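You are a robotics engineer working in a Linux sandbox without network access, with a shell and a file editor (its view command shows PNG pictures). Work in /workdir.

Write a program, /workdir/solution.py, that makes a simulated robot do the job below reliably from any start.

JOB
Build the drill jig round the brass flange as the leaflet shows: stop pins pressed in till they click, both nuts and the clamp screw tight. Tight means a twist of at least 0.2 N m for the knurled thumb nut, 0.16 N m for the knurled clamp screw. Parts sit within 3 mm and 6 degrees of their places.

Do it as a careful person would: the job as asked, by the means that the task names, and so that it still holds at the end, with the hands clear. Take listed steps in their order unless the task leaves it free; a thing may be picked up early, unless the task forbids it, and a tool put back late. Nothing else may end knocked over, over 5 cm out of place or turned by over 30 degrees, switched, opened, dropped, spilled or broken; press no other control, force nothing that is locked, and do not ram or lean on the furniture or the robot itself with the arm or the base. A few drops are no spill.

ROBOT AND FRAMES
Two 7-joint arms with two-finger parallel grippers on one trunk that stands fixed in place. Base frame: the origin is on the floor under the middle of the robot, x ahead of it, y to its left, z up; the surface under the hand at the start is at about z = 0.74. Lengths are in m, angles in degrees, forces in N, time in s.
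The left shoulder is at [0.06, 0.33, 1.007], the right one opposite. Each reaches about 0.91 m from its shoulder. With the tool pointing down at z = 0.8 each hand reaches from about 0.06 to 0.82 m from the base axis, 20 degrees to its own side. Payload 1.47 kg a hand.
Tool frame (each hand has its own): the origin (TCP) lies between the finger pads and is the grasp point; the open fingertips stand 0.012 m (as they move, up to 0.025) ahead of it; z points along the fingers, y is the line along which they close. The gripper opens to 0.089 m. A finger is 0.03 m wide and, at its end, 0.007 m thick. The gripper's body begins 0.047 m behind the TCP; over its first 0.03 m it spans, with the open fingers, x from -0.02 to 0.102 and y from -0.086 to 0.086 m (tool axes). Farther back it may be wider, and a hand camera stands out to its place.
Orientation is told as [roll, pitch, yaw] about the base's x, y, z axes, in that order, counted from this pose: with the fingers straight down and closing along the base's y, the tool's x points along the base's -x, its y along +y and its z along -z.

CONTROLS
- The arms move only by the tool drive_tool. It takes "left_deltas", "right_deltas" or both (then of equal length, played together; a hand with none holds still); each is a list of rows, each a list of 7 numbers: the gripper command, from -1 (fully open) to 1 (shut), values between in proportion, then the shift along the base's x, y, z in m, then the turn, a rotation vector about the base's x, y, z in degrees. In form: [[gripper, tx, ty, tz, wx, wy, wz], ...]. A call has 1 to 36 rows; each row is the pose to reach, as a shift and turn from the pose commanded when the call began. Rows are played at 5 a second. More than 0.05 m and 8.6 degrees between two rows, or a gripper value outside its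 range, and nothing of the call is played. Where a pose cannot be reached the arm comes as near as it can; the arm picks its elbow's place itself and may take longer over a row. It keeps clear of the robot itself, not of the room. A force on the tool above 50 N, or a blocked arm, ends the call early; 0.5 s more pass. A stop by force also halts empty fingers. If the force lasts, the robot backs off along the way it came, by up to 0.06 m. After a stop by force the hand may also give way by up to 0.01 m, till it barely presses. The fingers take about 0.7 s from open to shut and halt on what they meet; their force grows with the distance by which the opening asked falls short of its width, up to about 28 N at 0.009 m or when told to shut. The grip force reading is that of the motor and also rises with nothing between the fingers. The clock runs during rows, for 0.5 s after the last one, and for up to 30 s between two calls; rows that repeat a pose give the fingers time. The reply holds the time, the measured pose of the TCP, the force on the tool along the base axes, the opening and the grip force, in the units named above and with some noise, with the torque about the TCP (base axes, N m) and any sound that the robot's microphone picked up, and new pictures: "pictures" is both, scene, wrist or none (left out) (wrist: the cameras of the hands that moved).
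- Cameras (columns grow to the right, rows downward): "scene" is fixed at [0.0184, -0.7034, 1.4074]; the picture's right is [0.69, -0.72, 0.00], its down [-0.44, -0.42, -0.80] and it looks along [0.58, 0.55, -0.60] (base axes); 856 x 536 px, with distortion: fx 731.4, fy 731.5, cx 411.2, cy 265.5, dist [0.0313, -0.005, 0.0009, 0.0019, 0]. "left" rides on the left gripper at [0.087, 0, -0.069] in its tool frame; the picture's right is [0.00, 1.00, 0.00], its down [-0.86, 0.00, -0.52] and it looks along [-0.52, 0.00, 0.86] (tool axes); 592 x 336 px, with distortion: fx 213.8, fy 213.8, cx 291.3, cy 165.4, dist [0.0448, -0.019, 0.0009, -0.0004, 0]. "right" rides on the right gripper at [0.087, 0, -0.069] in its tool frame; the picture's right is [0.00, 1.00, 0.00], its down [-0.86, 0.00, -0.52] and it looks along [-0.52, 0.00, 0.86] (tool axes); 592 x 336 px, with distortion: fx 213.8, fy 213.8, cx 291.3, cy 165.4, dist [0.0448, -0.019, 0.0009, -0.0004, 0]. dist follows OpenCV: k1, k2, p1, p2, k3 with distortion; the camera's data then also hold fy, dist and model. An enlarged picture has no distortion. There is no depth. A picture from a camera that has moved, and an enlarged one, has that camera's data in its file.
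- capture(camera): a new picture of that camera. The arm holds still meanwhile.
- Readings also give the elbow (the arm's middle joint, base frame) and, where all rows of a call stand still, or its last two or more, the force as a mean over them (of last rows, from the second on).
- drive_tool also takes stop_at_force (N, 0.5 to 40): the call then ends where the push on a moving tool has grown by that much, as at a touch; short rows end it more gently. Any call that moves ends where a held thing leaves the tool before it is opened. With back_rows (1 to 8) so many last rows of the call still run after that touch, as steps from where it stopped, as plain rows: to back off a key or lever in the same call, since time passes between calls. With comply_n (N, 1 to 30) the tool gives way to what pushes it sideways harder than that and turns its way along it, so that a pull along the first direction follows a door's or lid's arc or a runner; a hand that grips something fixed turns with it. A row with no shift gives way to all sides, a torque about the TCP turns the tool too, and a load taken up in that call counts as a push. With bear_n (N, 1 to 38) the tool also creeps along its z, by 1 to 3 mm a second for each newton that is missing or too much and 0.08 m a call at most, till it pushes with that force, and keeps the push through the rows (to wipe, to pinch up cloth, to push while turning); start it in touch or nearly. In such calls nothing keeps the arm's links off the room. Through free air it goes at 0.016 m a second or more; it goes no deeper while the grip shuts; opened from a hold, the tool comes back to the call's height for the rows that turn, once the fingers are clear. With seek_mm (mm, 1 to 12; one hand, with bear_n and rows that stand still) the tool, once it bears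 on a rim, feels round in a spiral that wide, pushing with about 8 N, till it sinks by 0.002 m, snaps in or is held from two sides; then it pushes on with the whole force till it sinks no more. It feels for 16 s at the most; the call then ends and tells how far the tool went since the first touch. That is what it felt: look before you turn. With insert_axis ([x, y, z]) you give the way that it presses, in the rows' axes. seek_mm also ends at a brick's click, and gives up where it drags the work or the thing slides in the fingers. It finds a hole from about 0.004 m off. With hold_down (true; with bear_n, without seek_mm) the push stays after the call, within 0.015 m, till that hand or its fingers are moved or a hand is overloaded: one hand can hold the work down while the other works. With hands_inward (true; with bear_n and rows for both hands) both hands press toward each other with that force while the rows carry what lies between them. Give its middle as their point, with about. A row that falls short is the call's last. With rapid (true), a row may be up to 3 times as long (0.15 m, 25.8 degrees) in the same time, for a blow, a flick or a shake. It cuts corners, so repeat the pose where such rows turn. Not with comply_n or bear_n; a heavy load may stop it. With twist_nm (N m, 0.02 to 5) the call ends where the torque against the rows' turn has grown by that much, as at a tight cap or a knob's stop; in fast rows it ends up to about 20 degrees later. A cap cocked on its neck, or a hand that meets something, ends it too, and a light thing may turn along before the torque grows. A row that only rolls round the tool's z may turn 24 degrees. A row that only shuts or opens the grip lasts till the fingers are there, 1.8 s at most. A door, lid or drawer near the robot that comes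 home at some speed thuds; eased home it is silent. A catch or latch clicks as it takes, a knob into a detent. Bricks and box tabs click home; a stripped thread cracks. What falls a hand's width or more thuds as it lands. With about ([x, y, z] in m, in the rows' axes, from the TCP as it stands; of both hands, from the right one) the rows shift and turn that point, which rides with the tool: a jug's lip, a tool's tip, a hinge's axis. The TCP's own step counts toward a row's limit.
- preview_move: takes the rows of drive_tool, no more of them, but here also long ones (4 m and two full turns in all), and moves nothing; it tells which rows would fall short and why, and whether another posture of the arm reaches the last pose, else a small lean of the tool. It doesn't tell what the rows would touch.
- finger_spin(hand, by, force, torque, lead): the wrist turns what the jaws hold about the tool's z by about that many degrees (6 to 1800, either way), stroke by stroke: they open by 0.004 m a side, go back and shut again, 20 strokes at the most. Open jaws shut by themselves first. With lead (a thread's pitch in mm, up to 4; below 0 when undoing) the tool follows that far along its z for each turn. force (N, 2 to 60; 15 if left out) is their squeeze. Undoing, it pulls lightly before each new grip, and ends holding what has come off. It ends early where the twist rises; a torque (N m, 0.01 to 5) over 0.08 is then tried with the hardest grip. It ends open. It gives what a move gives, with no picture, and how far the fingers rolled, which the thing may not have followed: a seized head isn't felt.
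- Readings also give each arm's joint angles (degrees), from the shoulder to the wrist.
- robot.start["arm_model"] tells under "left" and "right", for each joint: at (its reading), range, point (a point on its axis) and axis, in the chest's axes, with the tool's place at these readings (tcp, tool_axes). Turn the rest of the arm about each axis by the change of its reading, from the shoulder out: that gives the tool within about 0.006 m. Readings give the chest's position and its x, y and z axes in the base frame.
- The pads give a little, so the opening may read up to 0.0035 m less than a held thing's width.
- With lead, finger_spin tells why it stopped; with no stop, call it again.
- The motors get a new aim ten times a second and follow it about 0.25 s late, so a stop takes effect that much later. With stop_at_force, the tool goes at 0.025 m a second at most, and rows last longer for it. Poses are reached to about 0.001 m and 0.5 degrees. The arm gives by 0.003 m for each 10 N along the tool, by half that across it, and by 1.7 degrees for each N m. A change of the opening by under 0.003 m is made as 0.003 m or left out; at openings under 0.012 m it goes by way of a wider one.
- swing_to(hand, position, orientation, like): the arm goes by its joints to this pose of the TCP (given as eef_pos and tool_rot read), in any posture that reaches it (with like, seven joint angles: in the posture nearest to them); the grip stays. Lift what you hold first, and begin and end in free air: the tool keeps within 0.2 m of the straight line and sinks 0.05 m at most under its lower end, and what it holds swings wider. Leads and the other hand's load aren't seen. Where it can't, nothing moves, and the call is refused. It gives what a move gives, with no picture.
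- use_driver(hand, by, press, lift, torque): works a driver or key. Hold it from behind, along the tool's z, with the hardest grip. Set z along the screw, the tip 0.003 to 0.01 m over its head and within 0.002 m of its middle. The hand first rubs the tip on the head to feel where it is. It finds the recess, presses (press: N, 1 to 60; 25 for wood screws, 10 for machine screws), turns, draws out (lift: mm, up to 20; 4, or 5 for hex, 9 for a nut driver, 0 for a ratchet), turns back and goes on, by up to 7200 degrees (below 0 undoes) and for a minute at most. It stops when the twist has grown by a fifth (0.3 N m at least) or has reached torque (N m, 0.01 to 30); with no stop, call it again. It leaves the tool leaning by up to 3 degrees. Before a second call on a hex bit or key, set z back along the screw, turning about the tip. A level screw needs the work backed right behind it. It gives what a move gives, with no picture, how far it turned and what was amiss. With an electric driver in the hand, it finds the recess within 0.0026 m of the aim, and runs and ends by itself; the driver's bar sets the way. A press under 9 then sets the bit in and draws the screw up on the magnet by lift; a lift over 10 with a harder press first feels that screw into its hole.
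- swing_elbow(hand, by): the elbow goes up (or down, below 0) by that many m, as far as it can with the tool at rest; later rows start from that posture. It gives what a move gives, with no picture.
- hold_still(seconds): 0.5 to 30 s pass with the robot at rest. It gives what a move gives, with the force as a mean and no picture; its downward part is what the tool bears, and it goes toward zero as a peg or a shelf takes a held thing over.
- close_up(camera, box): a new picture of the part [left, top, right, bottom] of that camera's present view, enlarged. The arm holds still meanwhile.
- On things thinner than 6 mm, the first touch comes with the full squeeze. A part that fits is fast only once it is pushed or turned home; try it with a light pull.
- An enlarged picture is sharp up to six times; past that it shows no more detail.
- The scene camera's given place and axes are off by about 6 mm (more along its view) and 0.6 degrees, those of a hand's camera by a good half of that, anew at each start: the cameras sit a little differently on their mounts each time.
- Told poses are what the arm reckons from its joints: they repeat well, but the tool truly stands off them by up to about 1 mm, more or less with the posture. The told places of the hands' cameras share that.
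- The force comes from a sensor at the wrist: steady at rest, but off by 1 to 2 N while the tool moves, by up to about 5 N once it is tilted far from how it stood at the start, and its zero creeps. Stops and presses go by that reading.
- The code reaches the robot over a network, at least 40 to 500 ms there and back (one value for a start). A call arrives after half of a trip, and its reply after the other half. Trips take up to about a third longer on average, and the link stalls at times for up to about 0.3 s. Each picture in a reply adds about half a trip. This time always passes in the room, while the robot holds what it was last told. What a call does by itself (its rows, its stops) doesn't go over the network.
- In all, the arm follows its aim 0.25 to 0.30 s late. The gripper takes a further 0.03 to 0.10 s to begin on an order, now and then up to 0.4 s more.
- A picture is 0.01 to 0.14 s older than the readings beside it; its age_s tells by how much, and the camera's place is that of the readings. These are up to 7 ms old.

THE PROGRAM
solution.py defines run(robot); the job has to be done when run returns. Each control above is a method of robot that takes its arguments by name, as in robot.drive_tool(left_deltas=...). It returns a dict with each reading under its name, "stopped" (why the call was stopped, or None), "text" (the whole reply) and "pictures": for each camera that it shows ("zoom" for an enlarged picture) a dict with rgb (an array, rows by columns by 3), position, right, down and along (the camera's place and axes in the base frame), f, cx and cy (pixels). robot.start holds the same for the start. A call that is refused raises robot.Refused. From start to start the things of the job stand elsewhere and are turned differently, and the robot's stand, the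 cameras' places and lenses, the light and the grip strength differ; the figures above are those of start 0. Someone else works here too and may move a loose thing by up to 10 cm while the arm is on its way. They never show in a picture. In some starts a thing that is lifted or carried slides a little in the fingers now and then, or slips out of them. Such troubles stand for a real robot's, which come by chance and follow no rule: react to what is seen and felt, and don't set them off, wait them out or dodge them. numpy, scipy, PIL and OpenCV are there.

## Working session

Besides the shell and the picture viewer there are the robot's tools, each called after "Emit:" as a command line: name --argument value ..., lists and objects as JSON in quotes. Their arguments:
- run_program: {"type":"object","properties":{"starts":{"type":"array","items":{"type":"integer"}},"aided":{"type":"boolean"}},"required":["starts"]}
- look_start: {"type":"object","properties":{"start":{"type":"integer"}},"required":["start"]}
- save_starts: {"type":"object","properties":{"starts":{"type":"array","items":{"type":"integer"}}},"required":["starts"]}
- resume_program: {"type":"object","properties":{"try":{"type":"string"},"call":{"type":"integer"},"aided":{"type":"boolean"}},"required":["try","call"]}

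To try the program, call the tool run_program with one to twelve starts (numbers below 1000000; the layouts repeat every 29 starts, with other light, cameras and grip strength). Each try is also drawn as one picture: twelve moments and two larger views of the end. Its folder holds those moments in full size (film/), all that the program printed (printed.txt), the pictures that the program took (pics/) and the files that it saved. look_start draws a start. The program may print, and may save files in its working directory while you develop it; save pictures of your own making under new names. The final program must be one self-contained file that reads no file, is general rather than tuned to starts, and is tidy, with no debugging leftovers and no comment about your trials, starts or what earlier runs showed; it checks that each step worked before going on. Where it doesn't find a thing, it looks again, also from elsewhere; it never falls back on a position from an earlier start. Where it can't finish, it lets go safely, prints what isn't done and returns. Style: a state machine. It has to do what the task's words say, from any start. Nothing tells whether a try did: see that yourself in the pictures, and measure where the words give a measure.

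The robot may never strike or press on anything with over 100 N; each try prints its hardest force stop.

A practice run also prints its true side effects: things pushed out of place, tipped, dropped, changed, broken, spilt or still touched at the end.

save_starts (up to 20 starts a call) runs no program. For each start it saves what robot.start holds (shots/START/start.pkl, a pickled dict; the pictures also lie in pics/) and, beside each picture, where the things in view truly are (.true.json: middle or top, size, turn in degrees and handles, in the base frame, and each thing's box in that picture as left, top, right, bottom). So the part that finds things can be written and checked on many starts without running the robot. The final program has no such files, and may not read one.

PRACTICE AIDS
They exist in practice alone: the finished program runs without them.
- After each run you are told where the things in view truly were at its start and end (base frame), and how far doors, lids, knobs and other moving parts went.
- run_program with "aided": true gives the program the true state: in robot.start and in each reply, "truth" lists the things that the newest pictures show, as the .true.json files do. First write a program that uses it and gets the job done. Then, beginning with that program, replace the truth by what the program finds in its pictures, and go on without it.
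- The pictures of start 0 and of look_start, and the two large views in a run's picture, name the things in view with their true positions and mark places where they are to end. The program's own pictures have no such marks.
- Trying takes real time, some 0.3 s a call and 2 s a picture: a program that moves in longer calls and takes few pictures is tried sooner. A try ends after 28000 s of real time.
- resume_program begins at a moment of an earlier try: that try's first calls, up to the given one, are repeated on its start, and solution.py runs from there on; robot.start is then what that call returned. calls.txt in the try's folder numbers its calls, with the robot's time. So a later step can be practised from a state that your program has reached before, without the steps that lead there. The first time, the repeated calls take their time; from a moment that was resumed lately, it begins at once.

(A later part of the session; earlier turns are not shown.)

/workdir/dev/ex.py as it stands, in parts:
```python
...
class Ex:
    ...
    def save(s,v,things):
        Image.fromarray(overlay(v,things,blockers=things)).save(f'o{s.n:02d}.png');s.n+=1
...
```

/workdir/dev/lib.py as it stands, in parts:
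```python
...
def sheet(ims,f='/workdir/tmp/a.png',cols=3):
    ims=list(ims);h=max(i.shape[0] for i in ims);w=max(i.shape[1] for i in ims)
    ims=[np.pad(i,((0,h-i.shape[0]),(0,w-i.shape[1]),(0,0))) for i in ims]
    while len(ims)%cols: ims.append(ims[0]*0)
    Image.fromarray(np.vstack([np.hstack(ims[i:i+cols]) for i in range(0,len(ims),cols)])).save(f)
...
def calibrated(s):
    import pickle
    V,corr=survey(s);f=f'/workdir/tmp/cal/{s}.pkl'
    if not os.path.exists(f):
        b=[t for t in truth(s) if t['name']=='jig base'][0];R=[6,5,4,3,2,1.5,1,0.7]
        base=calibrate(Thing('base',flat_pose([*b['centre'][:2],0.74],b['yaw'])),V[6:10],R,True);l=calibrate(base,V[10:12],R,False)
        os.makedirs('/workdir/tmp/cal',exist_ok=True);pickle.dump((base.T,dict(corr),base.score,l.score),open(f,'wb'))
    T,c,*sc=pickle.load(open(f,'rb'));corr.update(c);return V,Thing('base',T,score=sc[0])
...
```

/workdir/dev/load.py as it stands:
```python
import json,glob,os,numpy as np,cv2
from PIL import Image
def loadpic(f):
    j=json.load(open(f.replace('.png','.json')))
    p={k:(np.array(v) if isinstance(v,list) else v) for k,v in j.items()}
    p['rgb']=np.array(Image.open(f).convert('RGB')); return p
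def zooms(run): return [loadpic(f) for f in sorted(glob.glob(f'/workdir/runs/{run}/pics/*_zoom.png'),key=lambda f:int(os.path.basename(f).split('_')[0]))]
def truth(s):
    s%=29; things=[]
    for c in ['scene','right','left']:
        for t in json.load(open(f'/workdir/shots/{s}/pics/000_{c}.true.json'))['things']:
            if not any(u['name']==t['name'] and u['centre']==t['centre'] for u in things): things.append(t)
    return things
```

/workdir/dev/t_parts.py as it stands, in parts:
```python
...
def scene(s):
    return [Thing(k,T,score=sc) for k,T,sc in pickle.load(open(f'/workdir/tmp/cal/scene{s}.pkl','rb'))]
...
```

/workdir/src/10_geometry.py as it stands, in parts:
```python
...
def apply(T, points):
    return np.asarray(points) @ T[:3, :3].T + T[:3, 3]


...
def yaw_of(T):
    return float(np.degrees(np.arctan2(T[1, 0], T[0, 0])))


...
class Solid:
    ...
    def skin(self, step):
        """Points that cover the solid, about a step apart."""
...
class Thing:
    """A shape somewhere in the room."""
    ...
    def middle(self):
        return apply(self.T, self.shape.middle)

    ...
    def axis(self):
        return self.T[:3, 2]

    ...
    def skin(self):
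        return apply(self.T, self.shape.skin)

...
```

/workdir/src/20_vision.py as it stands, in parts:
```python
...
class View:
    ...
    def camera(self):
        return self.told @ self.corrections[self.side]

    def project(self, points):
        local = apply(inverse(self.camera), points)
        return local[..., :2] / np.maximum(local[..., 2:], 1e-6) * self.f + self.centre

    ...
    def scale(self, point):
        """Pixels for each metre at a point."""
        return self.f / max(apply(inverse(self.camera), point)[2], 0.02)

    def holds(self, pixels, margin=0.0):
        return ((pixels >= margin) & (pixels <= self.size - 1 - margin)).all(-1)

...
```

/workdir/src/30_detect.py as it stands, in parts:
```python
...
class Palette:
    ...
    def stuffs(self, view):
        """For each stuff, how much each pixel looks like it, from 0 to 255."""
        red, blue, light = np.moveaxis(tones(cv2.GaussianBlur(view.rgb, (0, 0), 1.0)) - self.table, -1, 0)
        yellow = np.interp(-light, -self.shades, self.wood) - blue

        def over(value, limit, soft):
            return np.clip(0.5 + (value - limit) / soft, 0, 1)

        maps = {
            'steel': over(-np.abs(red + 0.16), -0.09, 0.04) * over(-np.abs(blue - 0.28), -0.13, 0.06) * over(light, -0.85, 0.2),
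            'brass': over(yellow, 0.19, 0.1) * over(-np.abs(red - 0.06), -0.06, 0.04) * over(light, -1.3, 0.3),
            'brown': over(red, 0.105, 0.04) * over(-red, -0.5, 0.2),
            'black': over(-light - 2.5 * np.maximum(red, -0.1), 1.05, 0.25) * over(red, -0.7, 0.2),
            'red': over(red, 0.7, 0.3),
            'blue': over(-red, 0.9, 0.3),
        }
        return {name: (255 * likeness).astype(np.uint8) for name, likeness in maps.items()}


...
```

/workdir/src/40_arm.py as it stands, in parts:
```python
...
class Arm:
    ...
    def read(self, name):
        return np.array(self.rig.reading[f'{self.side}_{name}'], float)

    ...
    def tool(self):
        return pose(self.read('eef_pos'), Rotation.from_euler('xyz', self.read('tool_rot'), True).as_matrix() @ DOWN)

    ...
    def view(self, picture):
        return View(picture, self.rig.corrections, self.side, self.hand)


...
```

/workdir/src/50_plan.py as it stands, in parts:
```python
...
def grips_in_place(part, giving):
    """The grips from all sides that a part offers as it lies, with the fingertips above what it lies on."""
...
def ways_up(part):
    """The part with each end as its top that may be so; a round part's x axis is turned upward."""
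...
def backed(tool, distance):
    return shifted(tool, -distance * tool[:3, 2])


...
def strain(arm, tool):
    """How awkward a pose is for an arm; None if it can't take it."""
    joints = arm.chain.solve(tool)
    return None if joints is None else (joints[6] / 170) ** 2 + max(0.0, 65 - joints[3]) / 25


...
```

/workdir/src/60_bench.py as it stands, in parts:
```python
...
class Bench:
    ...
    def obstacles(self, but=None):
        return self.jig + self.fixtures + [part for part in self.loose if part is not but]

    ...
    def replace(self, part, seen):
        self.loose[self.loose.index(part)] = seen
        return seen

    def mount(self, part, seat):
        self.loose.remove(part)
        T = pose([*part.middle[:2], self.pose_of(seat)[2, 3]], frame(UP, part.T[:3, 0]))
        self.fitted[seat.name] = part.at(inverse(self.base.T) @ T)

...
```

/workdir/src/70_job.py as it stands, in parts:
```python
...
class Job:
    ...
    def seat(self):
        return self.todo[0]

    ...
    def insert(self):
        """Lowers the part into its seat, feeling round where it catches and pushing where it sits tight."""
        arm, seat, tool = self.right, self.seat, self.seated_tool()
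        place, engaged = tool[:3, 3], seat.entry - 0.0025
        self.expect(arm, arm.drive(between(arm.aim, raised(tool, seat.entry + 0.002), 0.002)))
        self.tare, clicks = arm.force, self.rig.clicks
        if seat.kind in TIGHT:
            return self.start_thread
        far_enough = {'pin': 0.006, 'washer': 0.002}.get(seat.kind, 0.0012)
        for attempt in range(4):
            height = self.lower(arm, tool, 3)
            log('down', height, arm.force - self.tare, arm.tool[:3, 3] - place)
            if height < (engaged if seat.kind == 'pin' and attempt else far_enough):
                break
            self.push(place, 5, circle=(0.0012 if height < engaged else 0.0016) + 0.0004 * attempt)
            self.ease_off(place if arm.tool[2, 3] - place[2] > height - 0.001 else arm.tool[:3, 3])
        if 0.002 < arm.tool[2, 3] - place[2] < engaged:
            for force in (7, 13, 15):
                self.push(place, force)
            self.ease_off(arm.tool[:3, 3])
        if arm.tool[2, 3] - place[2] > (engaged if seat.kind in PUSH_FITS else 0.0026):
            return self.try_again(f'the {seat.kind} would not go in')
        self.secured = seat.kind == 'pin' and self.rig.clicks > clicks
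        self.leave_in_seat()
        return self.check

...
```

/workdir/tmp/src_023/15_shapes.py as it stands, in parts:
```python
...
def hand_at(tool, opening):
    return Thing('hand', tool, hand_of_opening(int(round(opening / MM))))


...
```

```bash
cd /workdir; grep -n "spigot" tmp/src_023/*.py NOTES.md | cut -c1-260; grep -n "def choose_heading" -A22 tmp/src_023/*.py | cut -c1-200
```

```text
tmp/src_023/15_shapes.py:54:    'spigot': turned([(4.9, 0), (5.9, 1), (5.9, 10), (12, 10), (12, 27.5), (9.5, 30)]),
tmp/src_023/15_shapes.py:101:    'spigot': [(UP, 0), (Y_AXIS, 90), (Y_AXIS, 180)],
tmp/src_023/30_detect.py:4:STUFF_OF = {'bar': 'steel', 'spigot': 'steel', 'pillar': 'steel', 'nut': 'steel', 'pad': 'steel', 'pin': 'red',
tmp/src_023/50_plan.py:8:    'spigot': (14, [(1, 24, (0, 0), (10, 27.5)), (1, 11.8, (0, 0), (1, 10)), (2, 30, (-4, 4), (-4, 4))]),
tmp/src_023/60_job.py:14:    Seat('spigot', 'spigot', 'base', (0, 0, 8), 10),
```

```bash
cd /workdir; python dev/t_show.py 26:0.497,0.022,0.06 26:0.714,0.077,0.035
```

```text
(no output)
```

View /workdir/tmp/a.png

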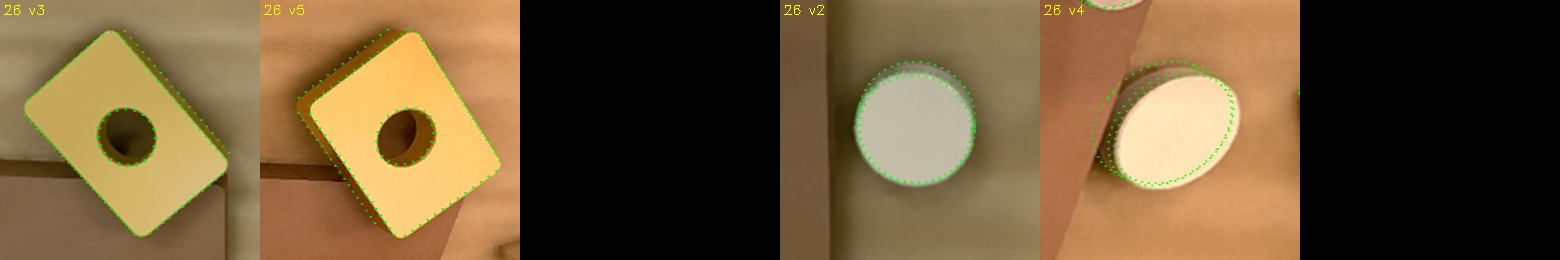

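```bash
cd /workdir; ls runs | tr '\n' ' '; head -60 runs/017_start0/log.txt | cut -c1-170; cat tmp/seq.log | cut -c1-420
```

```text
003_start1 004_start0 005_start0 006_start0 007_start0 007_start1 007_start2 007_start3 008_start0 009_start0 009_start10 009_start11 010_start0 010_start1 010_start2 010_start3 010_start4 010_start5 010_start6 010_start7 010_start8 010_start9 011_start0 012_start0 013_start0 014_start0 015_start0 016_start0 017_start0 018_start10 018_start11 018_start12 018_start13 018_start14 018_start15 018_start16 018_start17 018_start18 018_start19 019_start20 019_start21 019_start22 019_start23 019_start24 019_start25 019_start26 019_start27 019_start28 020_start0 021_start0 022_start0 023_start0 fetch 96 t=162 spigot
   part [-1.1, -0.9, -0.0, 0.0, -0.0, -2.7] 0.19 o000
set_down 103 t=170 spigot
   load spigot [0.1, 0.2, 0.0, 0.0, -0.0, 0.1] 0.84 o001
choose 110 t=179 spigot
   giving_errand spigot left 7.68 [0.3357, -0.1046, 0.752] 
fetch 110 t=179 spigot
   part [-2.0, 0.5, 0.3, 0.1, -0.0, 0.1] 0.71 o002
hand_over 119 t=194 spigot
   given [-0.8, -0.4, -0.2, -0.1, -0.8, -0.8] 0.91 o003
   stereo [0.3, -0.3, 0.4, -0.3, 0.0, 0.0] 0.75 o004
bring 132 t=212 spigot
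   load spigot [0.0, -0.2, -0.9, 0.6, 0.6, -0.0] 0.82 o005
   base [0.2, -0.1, 0.1, -0.0, 0.0, -0.0] 0.79 o006
   load spigot [-0.4, 0.0, -0.1, 0.7, -0.0, 0.0] 0.85 o007
   base [-0.5, 0.3, -0.1, 0.0, 0.0, 0.1] 0.76 o008
insert 139 t=217 spigot
   down 7.9mm [0.0, -1.0, 1.1] [-0.1, 0.1, 7.9]mm 
   wiggled 8.2mm [0.2, -0.1, 4.3] [-0.4, -0.7, 8.2]mm 
   down 7.9mm [-0.3, -0.3, 0.4] [0.2, -0.1, 7.9]mm 
   wiggled 6.9mm [0.3, -0.7, 3.9] [0.4, 0.1, 6.9]mm 
   down 7.0mm [-0.5, -1.1, 0.8] [0.6, 0.1, 7.0]mm 
   wiggled 5.2mm [2.7, 0.3, -0.7] [-0.5, -0.3, 5.2]mm 
   down 1.4mm [0.3, -0.1, 0.7] [-0.3, -0.2, 1.4]mm 
   wiggled 0.2mm [2.1, 1.2, 3.5] [-0.1, 0.2, 0.2]mm 
check 154 t=245 spigot
   seated [-0.2, -0.3, 0.1, 0.0, 0.3, 0.0] 0.86 o009
choose 156 t=246 stop pin 1
   giving_errand stop pin 1 left 4.94 [0.44, -0.145, 0.746] 
fetch 156 t=246 stop pin 1
   part [0.1, -0.3, -0.1, -0.1, -0.2, 0.4] 0.83 o010
hand_over 165 t=260 stop pin 1
   given [-0.1, -0.3, -0.3, -0.3, 0.0, 0.0] 0.88 o011
   stereo [-0.3, 0.3, -0.4, 0.0, 0.0, 0.0] 0.84 o012
bring 178 t=281 stop pin 1
   load pin [0.2, -0.1, 0.1, 0.1, 0.2, -0.0] 0.77 o013
   base [0.3, -0.2, 0.0, -0.0, -0.0, -0.1] 0.79 o014
   load pin [0.1, 0.0, 0.3, 0.2, -0.2, 0.0] 0.76 o015
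   base [-0.2, -0.0, 0.0, -0.0, -0.0, 0.1] 0.80 o016
insert 185 t=287 stop pin 1
   down 8.7mm [0.1, -0.3, 0.7] [0.7, 0.1, 8.7]mm 
   wiggled 8.4mm [0.3, -0.5, 3.0] [-0.1, -0.1, 8.4]mm 
   down 8.3mm [0.9, 0.1, 0.2] [0.0, -0.1, 8.3]mm 
   wiggled 7.8mm [0.0, 0.2, 4.1] [0.1, -0.0, 7.8]mm 
   down 7.8mm [0.3, -0.3, 0.5] [0.2, -0.0, 7.8]mm 
   wiggled 7.7mm [1.6, -0.3, 3.2] [-0.2, -0.1, 7.7]mm 
   down 7.7mm [0.4, -0.1, 0.5] [0.0, -0.1, 7.7]mm 
   wiggled 7.5mm [0.3, 0.5, 3.9] [-0.2, 0.1, 7.5]mm 
   pushed 7.4mm [-1.0, 0.4, 7.6] [-0.2, 0.1, 7.4]mm 
   pushed 6.0mm [-0.7, 0.1, 8.9] [-0.7, -0.0, 6.0]mm 
   pushed 5.3mm [-1.1, -0.2, 14.1] [-0.8, 0.1, 5.3]mm 
press 204 t=318 stop pin 1
   pressed [0.1, 0.3, 6.1] [-0.2, -0.2, 5.5]mm False 
   pressed [-0.4, -0.2, 12.4] [-0.3, -0.1, 5.4]mm False 
   pressed [-1.0, -0.3, 18.2] [-0.5, 0.3, 4.6]mm False 
   ! 211 ['heard: snap']
   pressed [0.4, 0.4, 17.5] [-1.1, -0.5, 0.5]mm True 
check 213 t=331 stop pin 1
   seated [-0.5, -0.1, -0.5, 0.5, -0.7, -0.0] 0.82 o017
choose 215 t=332 stop pin 2
0 bar:rR5 d0 | spi:rR1 g5 !!the spigot cannot be fitted as it is held[] | pin:g2 | pin:rL3 g2 | nut:d0j-146 | nut:d0j-146 | bus:d0(room 1.0) | bus:rR2 g2(room 1.0) | scr:rR3 g3j-154 23
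1 bar:rL2 d0 | bar:rR3 d0 | spi:rL2 d0 !!the spigot cannot be fitted as it is held[] | pin:rR1 g2 | pin: !!no pin is to be had[([0.811, -0.025, 0.746], 90)] | pad:rL2 d0 | nut:d0j-152 | nut:d0j-154 | bus:d0(room 1.0) | bus:d0(room 0.9) | scr:rR2 g2j-146 21
2 bar:d2 | spi:rL1 g5 !!the spigot cannot be fitted as it is held[] | pin:rR2 g2 | pin:rR4 g2 | pad:rL1 d0 | nut:d0j-152 | nut:d0j-152 | bus:d0(room 1.0) | bus:d0(room 1.0) | scr: !!no screw is to be had[([0.656, -0.401, 0.754], 90)] 17
3 bar:rR2 d0 | spi:rR3 g5 !!the spigot cannot be fitted as it is held[] | pin:rR1 g2 | pin:rR3 g2 | pad:rL2 d0 | nut:d0j-146 | nut:d0j-146 | bus:d0(room 1.0) | bus:d0(room 1.0) | scr:rR3 g2j-154 20
4 bar:g3 | spi:d0 !!the spigot cannot be fitted as it is held[] | pin:g2 | pin:rR1 g2 | pad:rL2 d0 | pil:rR2 d0 | pil:rR3 g2 | pla: !!no plate is to be had[([0.77, -0.185, 0.761], 0)] | nut:d0j-153 | nut:d0j-158 | bus:d0(room 0.9) | bus:d0(room 1.0) | scr:rR2 g1j-149 44
```

```bash
cd /workdir; python - <<'E'
f='src/30_detect.py';s=open(f).read()
s=s.replace('''        maps = {
            'steel': over(-np.abs(red + 0.16), -0.09, 0.04) * over(-np.abs(blue - 0.28), -0.13, 0.06) * over(light, -0.85, 0.2),
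            'brass': over(yellow, 0.19, 0.1) * over(-np.abs(red - 0.06), -0.06, 0.04) * over(light, -1.3, 0.3),
''','''        def red_about(value, limit):
            """Where the red is clipped, it may truly be higher."""
            return over(-np.where(view.rgb[..., 0] > 248, red - value, np.abs(red - value)), -limit, 0.04)

        maps = {
            'steel': red_about(-0.16, 0.09) * over(-np.abs(blue - 0.28), -0.13, 0.06) * over(light, -0.85, 0.2),
            'brass': red_about(0.06, 0.06) * over(yellow, 0.19, 0.1) * over(light, -1.3, 0.3),
''')
open(f,'w').write(s)
f='src/50_plan.py';s=open(f).read()
s=s.replace("'spigot': (14, [","'spigot': (20, [")
open(f,'w').write(s)
f='src/70_job.py';s=open(f).read()
s=s.replace("far_enough = {'pin': 0.006, 'washer': 0.002}.get(seat.kind, 0.0012)","far_enough = {'pin': 0.006, 'spigot': 0.003, 'washer': 0.002}.get(seat.kind, 0.0012)")
s=s.replace("        if 0.002 < arm.tool[2, 3] - place[2] < engaged:\n","        if max(far_enough, 0.002) < arm.tool[2, 3] - place[2] < engaged:\n")
s=s.replace("        if arm.tool[2, 3] - place[2] > (engaged if seat.kind in PUSH_FITS else 0.0026):","        if arm.tool[2, 3] - place[2] > (engaged if seat.kind in PUSH_FITS else 0.0026):")
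open(f,'w').write(s)
E
timeout 500 python dev/t_parts.py 26; sleep 420; cat tmp/seq.log | sed 's/| nut:d0j-1[0-9]*//g; s/bus:d0(room [01].[0-9]) |//g; s/!!the spigot cannot be fitted as it is held\[\]//' | cut -c1-420
```

```text
26 ['l', 'h', 'r', 'l', 'l', 'r'] missing {} bad [('bush', [0.772, -0.452, 0.755], 2)] low [] 43
0 bar:rR5 d0 | spi:rR1 g5  | pin:g2 | pin:rL3 g2   |  bus:rR2 g2(room 1.0) | scr:rR3 g3j-154 23
1 bar:rL2 d0 | bar:rR3 d0 | spi:rL2 d0  | pin:rR1 g2 | pin: !!no pin is to be had[([0.811, -0.025, 0.746], 90)] | pad:rL2 d0   |   scr:rR2 g2j-146 21
2 bar:d2 | spi:rL1 g5  | pin:rR2 g2 | pin:rR4 g2 | pad:rL1 d0   |   scr: !!no screw is to be had[([0.656, -0.401, 0.754], 90)] 17
3 bar:rR2 d0 | spi:rR3 g5  | pin:rR1 g2 | pin:rR3 g2 | pad:rL2 d0   |   scr:rR3 g2j-154 20
4 bar:g3 | spi:d0  | pin:g2 | pin:rR1 g2 | pad:rL2 d0 | pil:rR2 d0 | pil:rR3 g2 | pla: !!no plate is to be had[([0.77, -0.185, 0.761], 0)]   |   scr:rR2 g1j-149 44
5 bar:rL2 d0 | spi:rL3 d0  | pin:g2 | pin:g2 | pil:rL1 d0 | pla:rR3 d0   |   scr:rR2 g2j-150 20
6 bar: !!no bar is to be had[([0.648, -0.056, 0.748], 0)] | spi:d0  | pin:g2 | pin:g2 | pil:rL1 d0   |  bus:rR2 d0(room 0.9) | scr:rR2 g2j-147 18
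7 spi:rL1 d0  | pin:g2 | pin:rL2 g2 | fla:d3 | pad:rL3 d0   |  bus:rR2 d0(room 1.0) | scr:rR2 g2j-159 20
8 bar:rL1 d0 | spi:rL2 d0  | pin:rR1 g2 | pin:rR6 g2 | pil:g2   |   scr:rR4 g2j-146 21
9 bar:rL5 d0 | spi:rL2 d0  | pin:rR1 g2 | pin:rR1 g2 | pla:rR5 d0   |  bus:d2(room 0.9) | scr: !!no screw is to be had[([0.815, -0.477, 0.754], 90)] 18
10 bar:rR1 d0 | spi:d0  | pin:rR1 g2 | pin: !!no pin is to be had[([0.818, 0.083, 0.746], 90)] | pil:rL2 d0   |   scr:rR1 g1j-148 20
11 bar:rL1 d0 | spi:d0  | pin:g2 | pin:rR4 g2   |   scr:rR1 g1j-154 18
12 spi:d0  | pin:rR3 g2 | pin:rL7 g2 | pad: !!no pad is to be had[([0.544, 0.04, 0.751], 33)] | pil:rL1 d0 | pil:rL2 d0   |   scr:rR3 g2j-155 25
13 bar:rL1 d0 | bar:rL2 d0 | spi:d0  | pin:g2 | pin:g3 | pad:rL4 d0 | pil:rR1 d0 | pil:rL2 g2 | pla: !!no plate is to be had[([0.777, -0.141, 0.761], 0)]   |   scr: !!no screw is to be had[([0.778, -0.429, 0.754], 90)] 21
14 spi:d0  | pin:g2 | pin:rR1 g2 | fla:rL3 d0 | pad:rR2 d0   |  bus:rR2 g2(room 1.0) | scr:rR5 g1j-157 16
15 bar:rL1 d0 | bar:rL1 d0 | spi:d0  | pin:rR1 g2 | pin:rR1 g2 | fla: !!no flange is to be had[([0.553, 0.081, 0.76], 28)] | pil:g2 | pla: !!no plate is to be had[([0.767, -0.183, 0.761], 0)]   |  bus:d1(room 1.0) | scr:rR3 g1j-150 16
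16 bar:rL3 d0 | spi:rR2 d0  | pin:g3 | pin:rL1 g2 | fla:rL1 d0 | pil:rL1 d0   |  bus:rR2 g2 | bus:rR3 d0(room 1.0) | scr:rR4 g1j-150 23
17 bar:rL1 d0 | bar:rL5 d0 | spi:rL1 g5  | pin:g2 | pin:rR1 g2 | pad:rL2 d0 | pil:rL1 d0   |  bus:rR2 d0(room 1.0) | scr:rR3 g1j-150 27
18 spi:d0  | pin:rR3 g2 | pin: !!no pin is to be had[([0.407, -0.346, 0.743], 90)]   |  bus:d1(room 1.0) | scr:rR2 g3j-160 17
19 spi:rL2 d0  | pin:g2 | pin: !!no pin is to be had[([0.559, -0.109, 0.746], 90)] | pil:rL1 d0 | pil:rL1 d0   |  bus:rR2 g2(room 1.0) | scr:rR1 g2j-153 26
20 bar:g5 | bar:rL1 d0 | spi:d0  | pin:rR2 g2 | pin: !!no pin is to be had[([0.835, 0.072, 0.746], 90)] | pil:g2 | pil:rL2 d0   |   scr:rR4 g2j-148 23
21 bar:rL1 d0 | bar:rR1 d0 | spi:rL1 d0  | pin:g2 | pin:rR2 g2 | pil:rL3 d0   |  bus:rR2 d0 | bus:rR2 d0(room 1.0) | scr:rR2 g2j-152 23
22 spi:d0  | pin:g5 | pin:rR3 g2   |  bus:d2(room 1.0) | scr:rR1 g2j-145 11
23 spi:d0  | pin:rR1 g2 | pin:rR1 g2 | pad:rL3 d0 | pil:rL1 d0   |  bus:rR2 d0(room 1.0) | scr:rR2 g2j-155 18
24 bar: !!no bar is to be had[([0.76, -0.121, 0.748], 0)] | spi:rL1 d0  | pin:g2 | pin:rL3 g2   |   scr: !!no screw is to be had[([0.682, -0.486, 0.754], 90)] 15
25 bar:d3 | spi:d0  | pin:g2 | pin:g3 | pad: !!no pad is to be had[([0.858, 0.015, 0.747], 0)] | pil:rR2 d0 | pil:rR2 g2   |  bus:rR3 d0(room 1.0) | scr:rR3 g2j-155 34
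27 bar:rL1 d0 | bar:rL2 d0 | spi:d1  | pin:g2 | pin:rR2 g2 | pil:rL2 d0   |   scr:rR3 g2j-145 18
28 bar:rL2 d0 | spi:d0  | pin:rR4 g2 | pin:rL4 g2 | pil:rL1 d0   |   scr: !!no screw is to be had[([0.764, -0.463, 0.754], 90)] 18
```

```bash
cd /workdir; cat > dev/t_why.py <<'E'
import lib
from lib import *
from t_parts import scene
import pickle,types,collections
lib.log=lambda *a,**k:None
ORDER=[s.kind for s in SEATS]
def setup(s,kind):
    job=Job(types.SimpleNamespace(start=pickle.load(open(f'/workdir/shots/{s}/start.pkl','rb'))));B=job.bench
    sc=scene(s);B.base=sc[0];B.fixtures=[x for x in sc if x.kind in('low tray','high tray','rack','leaflet','rest')];B.loose=[x for x in sc[1:] if x not in B.fixtures]
    while job.seat.kind!=kind:
        B.loose=[p for p in B.loose if p.kind!=job.seat.kind]
        p=Thing(job.seat.kind,job.seat_pose);B.loose.append(p);B.mount(p,job.todo.pop(0))
    job.stale=False
    return job
if __name__=='__main__':
  for a in sys.argv[1:]:
    s,kind,x=a.split(':');job=setup(int(s),kind);B=job.bench
    part=min([p for p in B.loose if p.kind==kind],key=lambda p:abs(p.middle[0]-float(x)));O=B.obstacles(part)
    print(a,part.middle,'axis',part.axis.round(2),'yaw %.0f'%yaw_of(part.T),'foot %.1f'%((part.skin[:,2].min()-TABLE)*1000),[(o.kind,round(o.gap(part.skin,.05)*1000,1)) for o in O if o.gap(part.skin,.05)<.03])
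    for arm in(job.right,job.left):
        end=ways_up(part)[0];G=grips_in_place(end,False);c=collections.Counter()
        for g in G:
            tool=end.T@g.T;h=hand_at(tool,g.width).skin
            hit=[o.kind for o in O if o.gap(h,.002)<=.0007]+['table']*bool(h[:,2].min()-TABLE<=.0007)
            if not hit: hit=['open:'+o.kind for o in O if min(o.gap(hand_at(backed(tool,b),min(.089,g.width+.007)).skin,.002) for b in(0,.02,.04,.06))<=.0007]
            if strain(arm,tool) is None: c['reach']+=1
            elif hit: c[','.join(hit)]+=1
            elif strain(arm,backed(tool,.06)) is None: c['reach2']+=1
            else: c['ok']+=1
        print('   ',arm.side,len(G),dict(c.most_common(7)),'ok',c['ok'])
E
timeout 550 python dev/t_why.py 1:pin:.811 2:screw:.6 4:plate:.7 6:bar:.648 9:screw:.8 10:pin:.818 12:pad:.5 13:plate:.7 13:screw:.7 15:flange:.5 15:plate:.7 18:pin:.407 19:pin:.559 20:pin:.835 24:bar:.76 24:screw:.6 25:pad:.8 28:screw:.7 | cut -c1-230
```

```text
1:pin:.811 [ 0.811 -0.025  0.746] axis [-1.    0.01  0.  ] yaw -90 foot 0.0 [('leaflet', np.float64(25.0))]
    right 430 {'reach': 430} ok 0
    left 430 {'reach': 430} ok 0
2:screw:.6 [ 0.656 -0.401  0.754] axis [ 1.   -0.08  0.  ] yaw 85 foot 0.0 [('high tray', np.float64(1.8))]
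    right 176 {'reach': 109, 'high tray': 62, 'open:high tray': 2, 'plate,washer,nut,high tray': 2, 'plate,nut,high tray': 1} ok 0
    left 176 {'reach': 176} ok 0
4:plate:.7 [ 0.77  -0.185  0.761] axis [0. 0. 1.] yaw 92 foot 15.8 [('rest', np.float64(0.0))]
    right 50 {'reach': 44, 'reach2': 6} ok 0
    left 50 {'reach': 50} ok 0
6:bar:.648 [ 0.648 -0.056  0.748] axis [-0.  0.  1.] yaw 161 foot 0.0 [('low tray', np.float64(1.8))]
    right 216 {'low tray': 153, 'reach': 48, 'low tray,flange,table': 6, 'base,low tray,table': 5, 'low tray,flange': 2, 'open:low tray': 2} ok 0
    left 216 {'reach': 125, 'low tray': 86, 'low tray,table': 5} ok 0
9:screw:.8 [ 0.815 -0.477  0.754] axis [-0.95 -0.32 -0.  ] yaw -71 foot 0.0 [('high tray', np.float64(5.3))]
    right 176 {'reach': 120, 'high tray': 51, 'high tray,table': 5} ok 0
    left 176 {'reach': 176} ok 0
10:pin:.818 [0.818 0.083 0.746] axis [0.92 0.4  0.  ] yaw -66 foot 0.0 [('leaflet', np.float64(18.9))]
    right 430 {'reach': 430} ok 0
    left 430 {'reach': 406, 'rack,table': 24} ok 0
12:pad:.5 [0.544 0.04  0.751] axis [-0.02  0.55  0.83] yaw 1 foot -1.0 [('low tray', np.float64(-0.8))]
    right 306 {'low tray': 167, 'ok': 61, 'reach': 40, 'low tray,table': 13, 'low tray,rack': 11, 'reach2': 5, 'table': 4} ok 61
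    left 306 {'low tray': 165, 'ok': 72, 'reach': 20, 'low tray,rack': 14, 'low tray,rack,table': 9, 'low tray,table': 7, 'table': 6} ok 72
13:plate:.7 [ 0.777 -0.141  0.761] axis [ 0. -0.  1.] yaw 92 foot 15.8 [('base', np.float64(25.7)), ('low tray', np.float64(16.3)), ('rest', np.float64(0.0))]
    right 52 {'reach': 52} ok 0
    left 52 {'reach': 52} ok 0
13:screw:.7 [ 0.778 -0.429  0.754] axis [ 1.    0.02 -0.  ] yaw -89 foot 0.0 [('high tray', np.float64(1.0))]
    right 176 {'reach': 132, 'high tray': 43, 'high tray,table': 1} ok 0
    left 176 {'reach': 176} ok 0
15:flange:.5 [0.553 0.081 0.76 ] axis [0.   0.46 0.89] yaw -1 foot -0.1 [('low tray', np.float64(-0.1)), ('pad', np.float64(26.8))]
    right 170 {'reach': 64, 'low tray': 49, 'ok': 49, 'low tray,table': 8} ok 49
    left 170 {'ok': 61, 'low tray': 58, 'reach': 18, 'low tray,table': 8, 'reach2': 7, 'low tray,rack': 5, 'rack,table': 5} ok 61
15:plate:.7 [ 0.767 -0.183  0.761] axis [ 0. -0.  1.] yaw 96 foot 16.0 [('rest', np.float64(0.0))]
    right 48 {'reach': 48} ok 0
    left 48 {'reach': 48} ok 0
18:pin:.407 [ 0.407 -0.346  0.743] axis [-0.93  0.37 -0.01] yaw 6 foot -3.0 []
    right 434 {'table': 418, 'reach': 16} ok 0
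    left 434 {'reach': 356, 'table': 78} ok 0
19:pin:.559 [ 0.559 -0.109  0.746] axis [-0.87  0.49  0.  ] yaw -119 foot 0.0 [('low tray', np.float64(2.6))]
    right 430 {'low tray': 380, 'reach': 24, 'base,low tray,table': 24, 'open:low tray': 2} ok 0
    left 430 {'low tray': 391, 'reach': 38, 'open:low tray': 1} ok 0
20:pin:.835 [0.835 0.072 0.746] axis [ 0.13 -0.99 -0.  ] yaw 7 foot 0.0 [('leaflet', np.float64(25.8))]
    right 430 {'reach': 430} ok 0
    left 430 {'reach': 382, 'leaflet': 24, 'open:leaflet': 24} ok 0
24:bar:.76 [ 0.76  -0.121  0.748] axis [0. 0. 1.] yaw 95 foot 0.0 [('low tray', np.float64(4.6)), ('leaflet', np.float64(24.3))]
    right 216 {'reach': 194, 'low tray': 22} ok 0
    left 216 {'reach': 212, 'low tray,bar,table': 2, 'low tray': 2} ok 0
24:screw:.6 [ 0.682 -0.486  0.754] axis [ 0.63  0.77 -0.  ] yaw 141 foot 0.0 [('high tray', np.float64(0.7))]
    right 176 {'high tray': 139, 'reach': 30, 'high tray,table': 7} ok 0
    left 176 {'reach': 176} ok 0
25:pad:.8 [0.858 0.015 0.747] axis [-0.  0.  1.] yaw -0 foot 0.0 [('leaflet', np.float64(29.2))]
    right 672 {'reach': 672} ok 0
    left 672 {'reach': 664, 'reach2': 4, 'table': 3, 'low tray,table': 1} ok 0
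28:screw:.7 [ 0.764 -0.463  0.754] axis [-0.95 -0.32 -0.  ] yaw -72 foot 0.0 [('high tray', np.float64(4.2))]
    right 176 {'reach': 101, 'high tray': 66, 'high tray,table': 5, 'high tray,leaflet': 4} ok 0
    left 176 {'reach': 176} ok 0
```

```bash
cd /workdir; python - <<'E'
import sys;sys.path.insert(0,'dev')
from lib import *
from t_parts import scene
ims=[]
for s in (13,4):
    V,b=calibrated(s);sc=scene(s);pl=[t for t in sc if t.kind=='plate'][0];p=pl.middle
    for v in sorted(V[:6],key=lambda v:np.linalg.norm(v.camera[:3,3]-p))[:4]:
        c=v.project(p)
        if v.holds(c,-5):
            size=480;k=size/(2*0.11*v.scale(p));M=np.array([[k,0,size/2-k*c[0]],[0,k,size/2-k*c[1]]])
            im=cv2.warpAffine((255*(v.rgb/255.)**0.7).astype(np.uint8),M,(size,size),flags=cv2.INTER_CUBIC)
            R=apply(pl.T,np.array([(x,y,z) for z in (0,-16) for x,y in((58,32),(-58,32),(-58,-32),(58,-32))])*MM)
            for u in v.project(R): cv2.circle(im,tuple(np.round((M@[*u,1])).astype(int).tolist()),2,(0,255,0),-1)
            ims.append(im)
sheet(ims[:6],cols=3)
E
```

```text
(no output)
```

View /workdir/tmp/a.png

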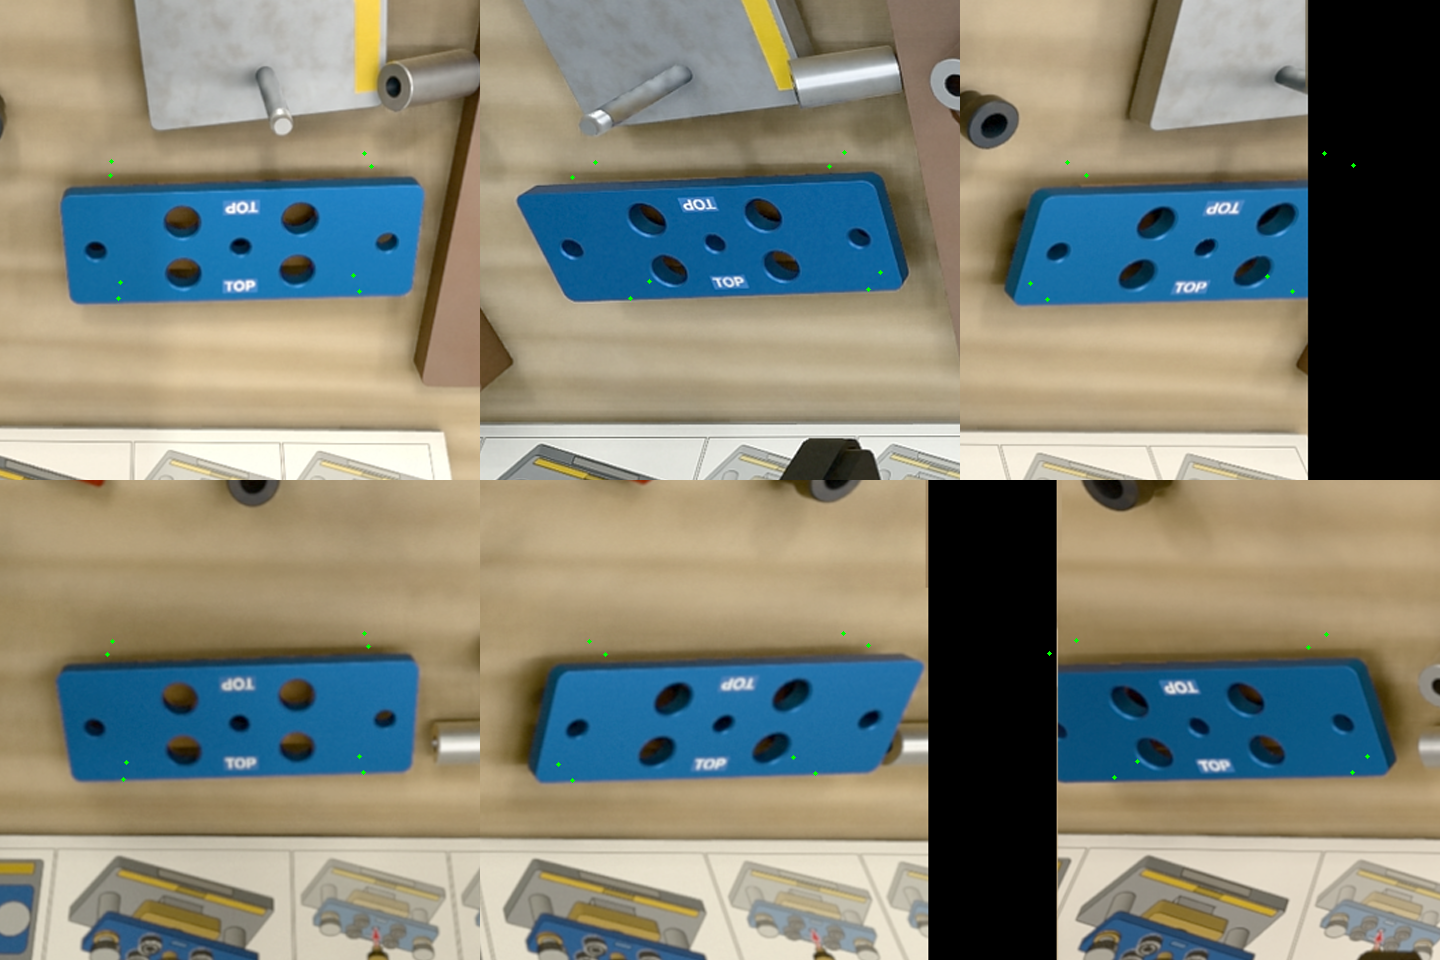

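```bash
cd /workdir; ls runs/023_start0/film runs/023_start0/*.png runs/023_start0/*.jpg 2>/dev/null | head -20 | tr '\n' ' '; python - <<'E'
import sys;sys.path.insert(0,'dev')
from lib import *
from t_parts import scene
import glob,json
sc=scene(0);pl=[t for t in sc if t.kind=='plate'][0];print(pl.middle,yaw_of(pl.T))
fs=sorted(glob.glob('runs/023_start0/film/*'));print([Image.open(f).size for f in fs[:2]])
E
```

```text
runs/023_start0/film.png runs/023_start0/o000.jpg runs/023_start0/o001.jpg runs/023_start0/o002.jpg runs/023_start0/o003.jpg runs/023_start0/o004.jpg runs/023_start0/o005.jpg runs/023_start0/o006.jpg runs/023_start0/o007.jpg runs/023_start0/o008.jpg runs/023_start0/o009.jpg runs/023_start0/o010.jpg runs/023_start0/o011.jpg runs/023_start0/o012.jpg runs/023_start0/o013.jpg runs/023_start0/o014.jpg runs/023_start0/o015.jpg runs/023_start0/o016.jpg runs/023_start0/o017.jpg runs/023_start0/o018.jpg [ 0.712 -0.237  0.761] 79.49063344119465
[(640, 400), (640, 400)]
```

```bash
cd /workdir; python - <<'E'
from PIL import Image
import glob
fs=sorted(glob.glob('runs/023_start0/film/*'));print(fs[-3:])
im=Image.open(fs[-1]);print(im.size);w,h=im.size
im.crop((int(w*.3),int(h*.25),int(w*.85),int(h*.8))).resize((1056,660),Image.LANCZOS).save('tmp/a.png')
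E
```

```text
['runs/023_start0/film/09_1181s.png', 'runs/023_start0/film/10_1250s.png', 'runs/023_start0/film/11_1257s.png']
(640, 400)
```

View /workdir/tmp/a.png

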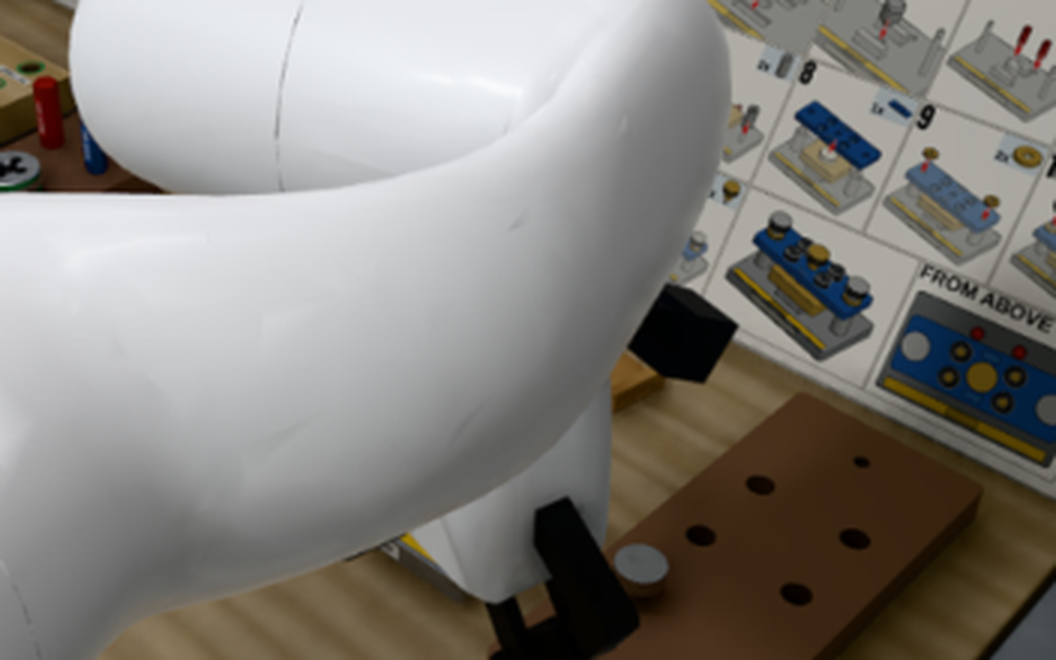

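```bash
cd /workdir; python - <<'E'
from PIL import Image
import glob
fs=sorted(glob.glob('runs/02[123]_start0/film/*'))[6:]
W=Image.new('RGB',(1500,1100))
for k,f in enumerate(fs[:30]):
    im=Image.open(f);W.paste(im.crop((300,130,550,350)),(250*(k%6),220*(k//6)))
W.save('tmp/a.png')
E
```

```text
(no output)
```

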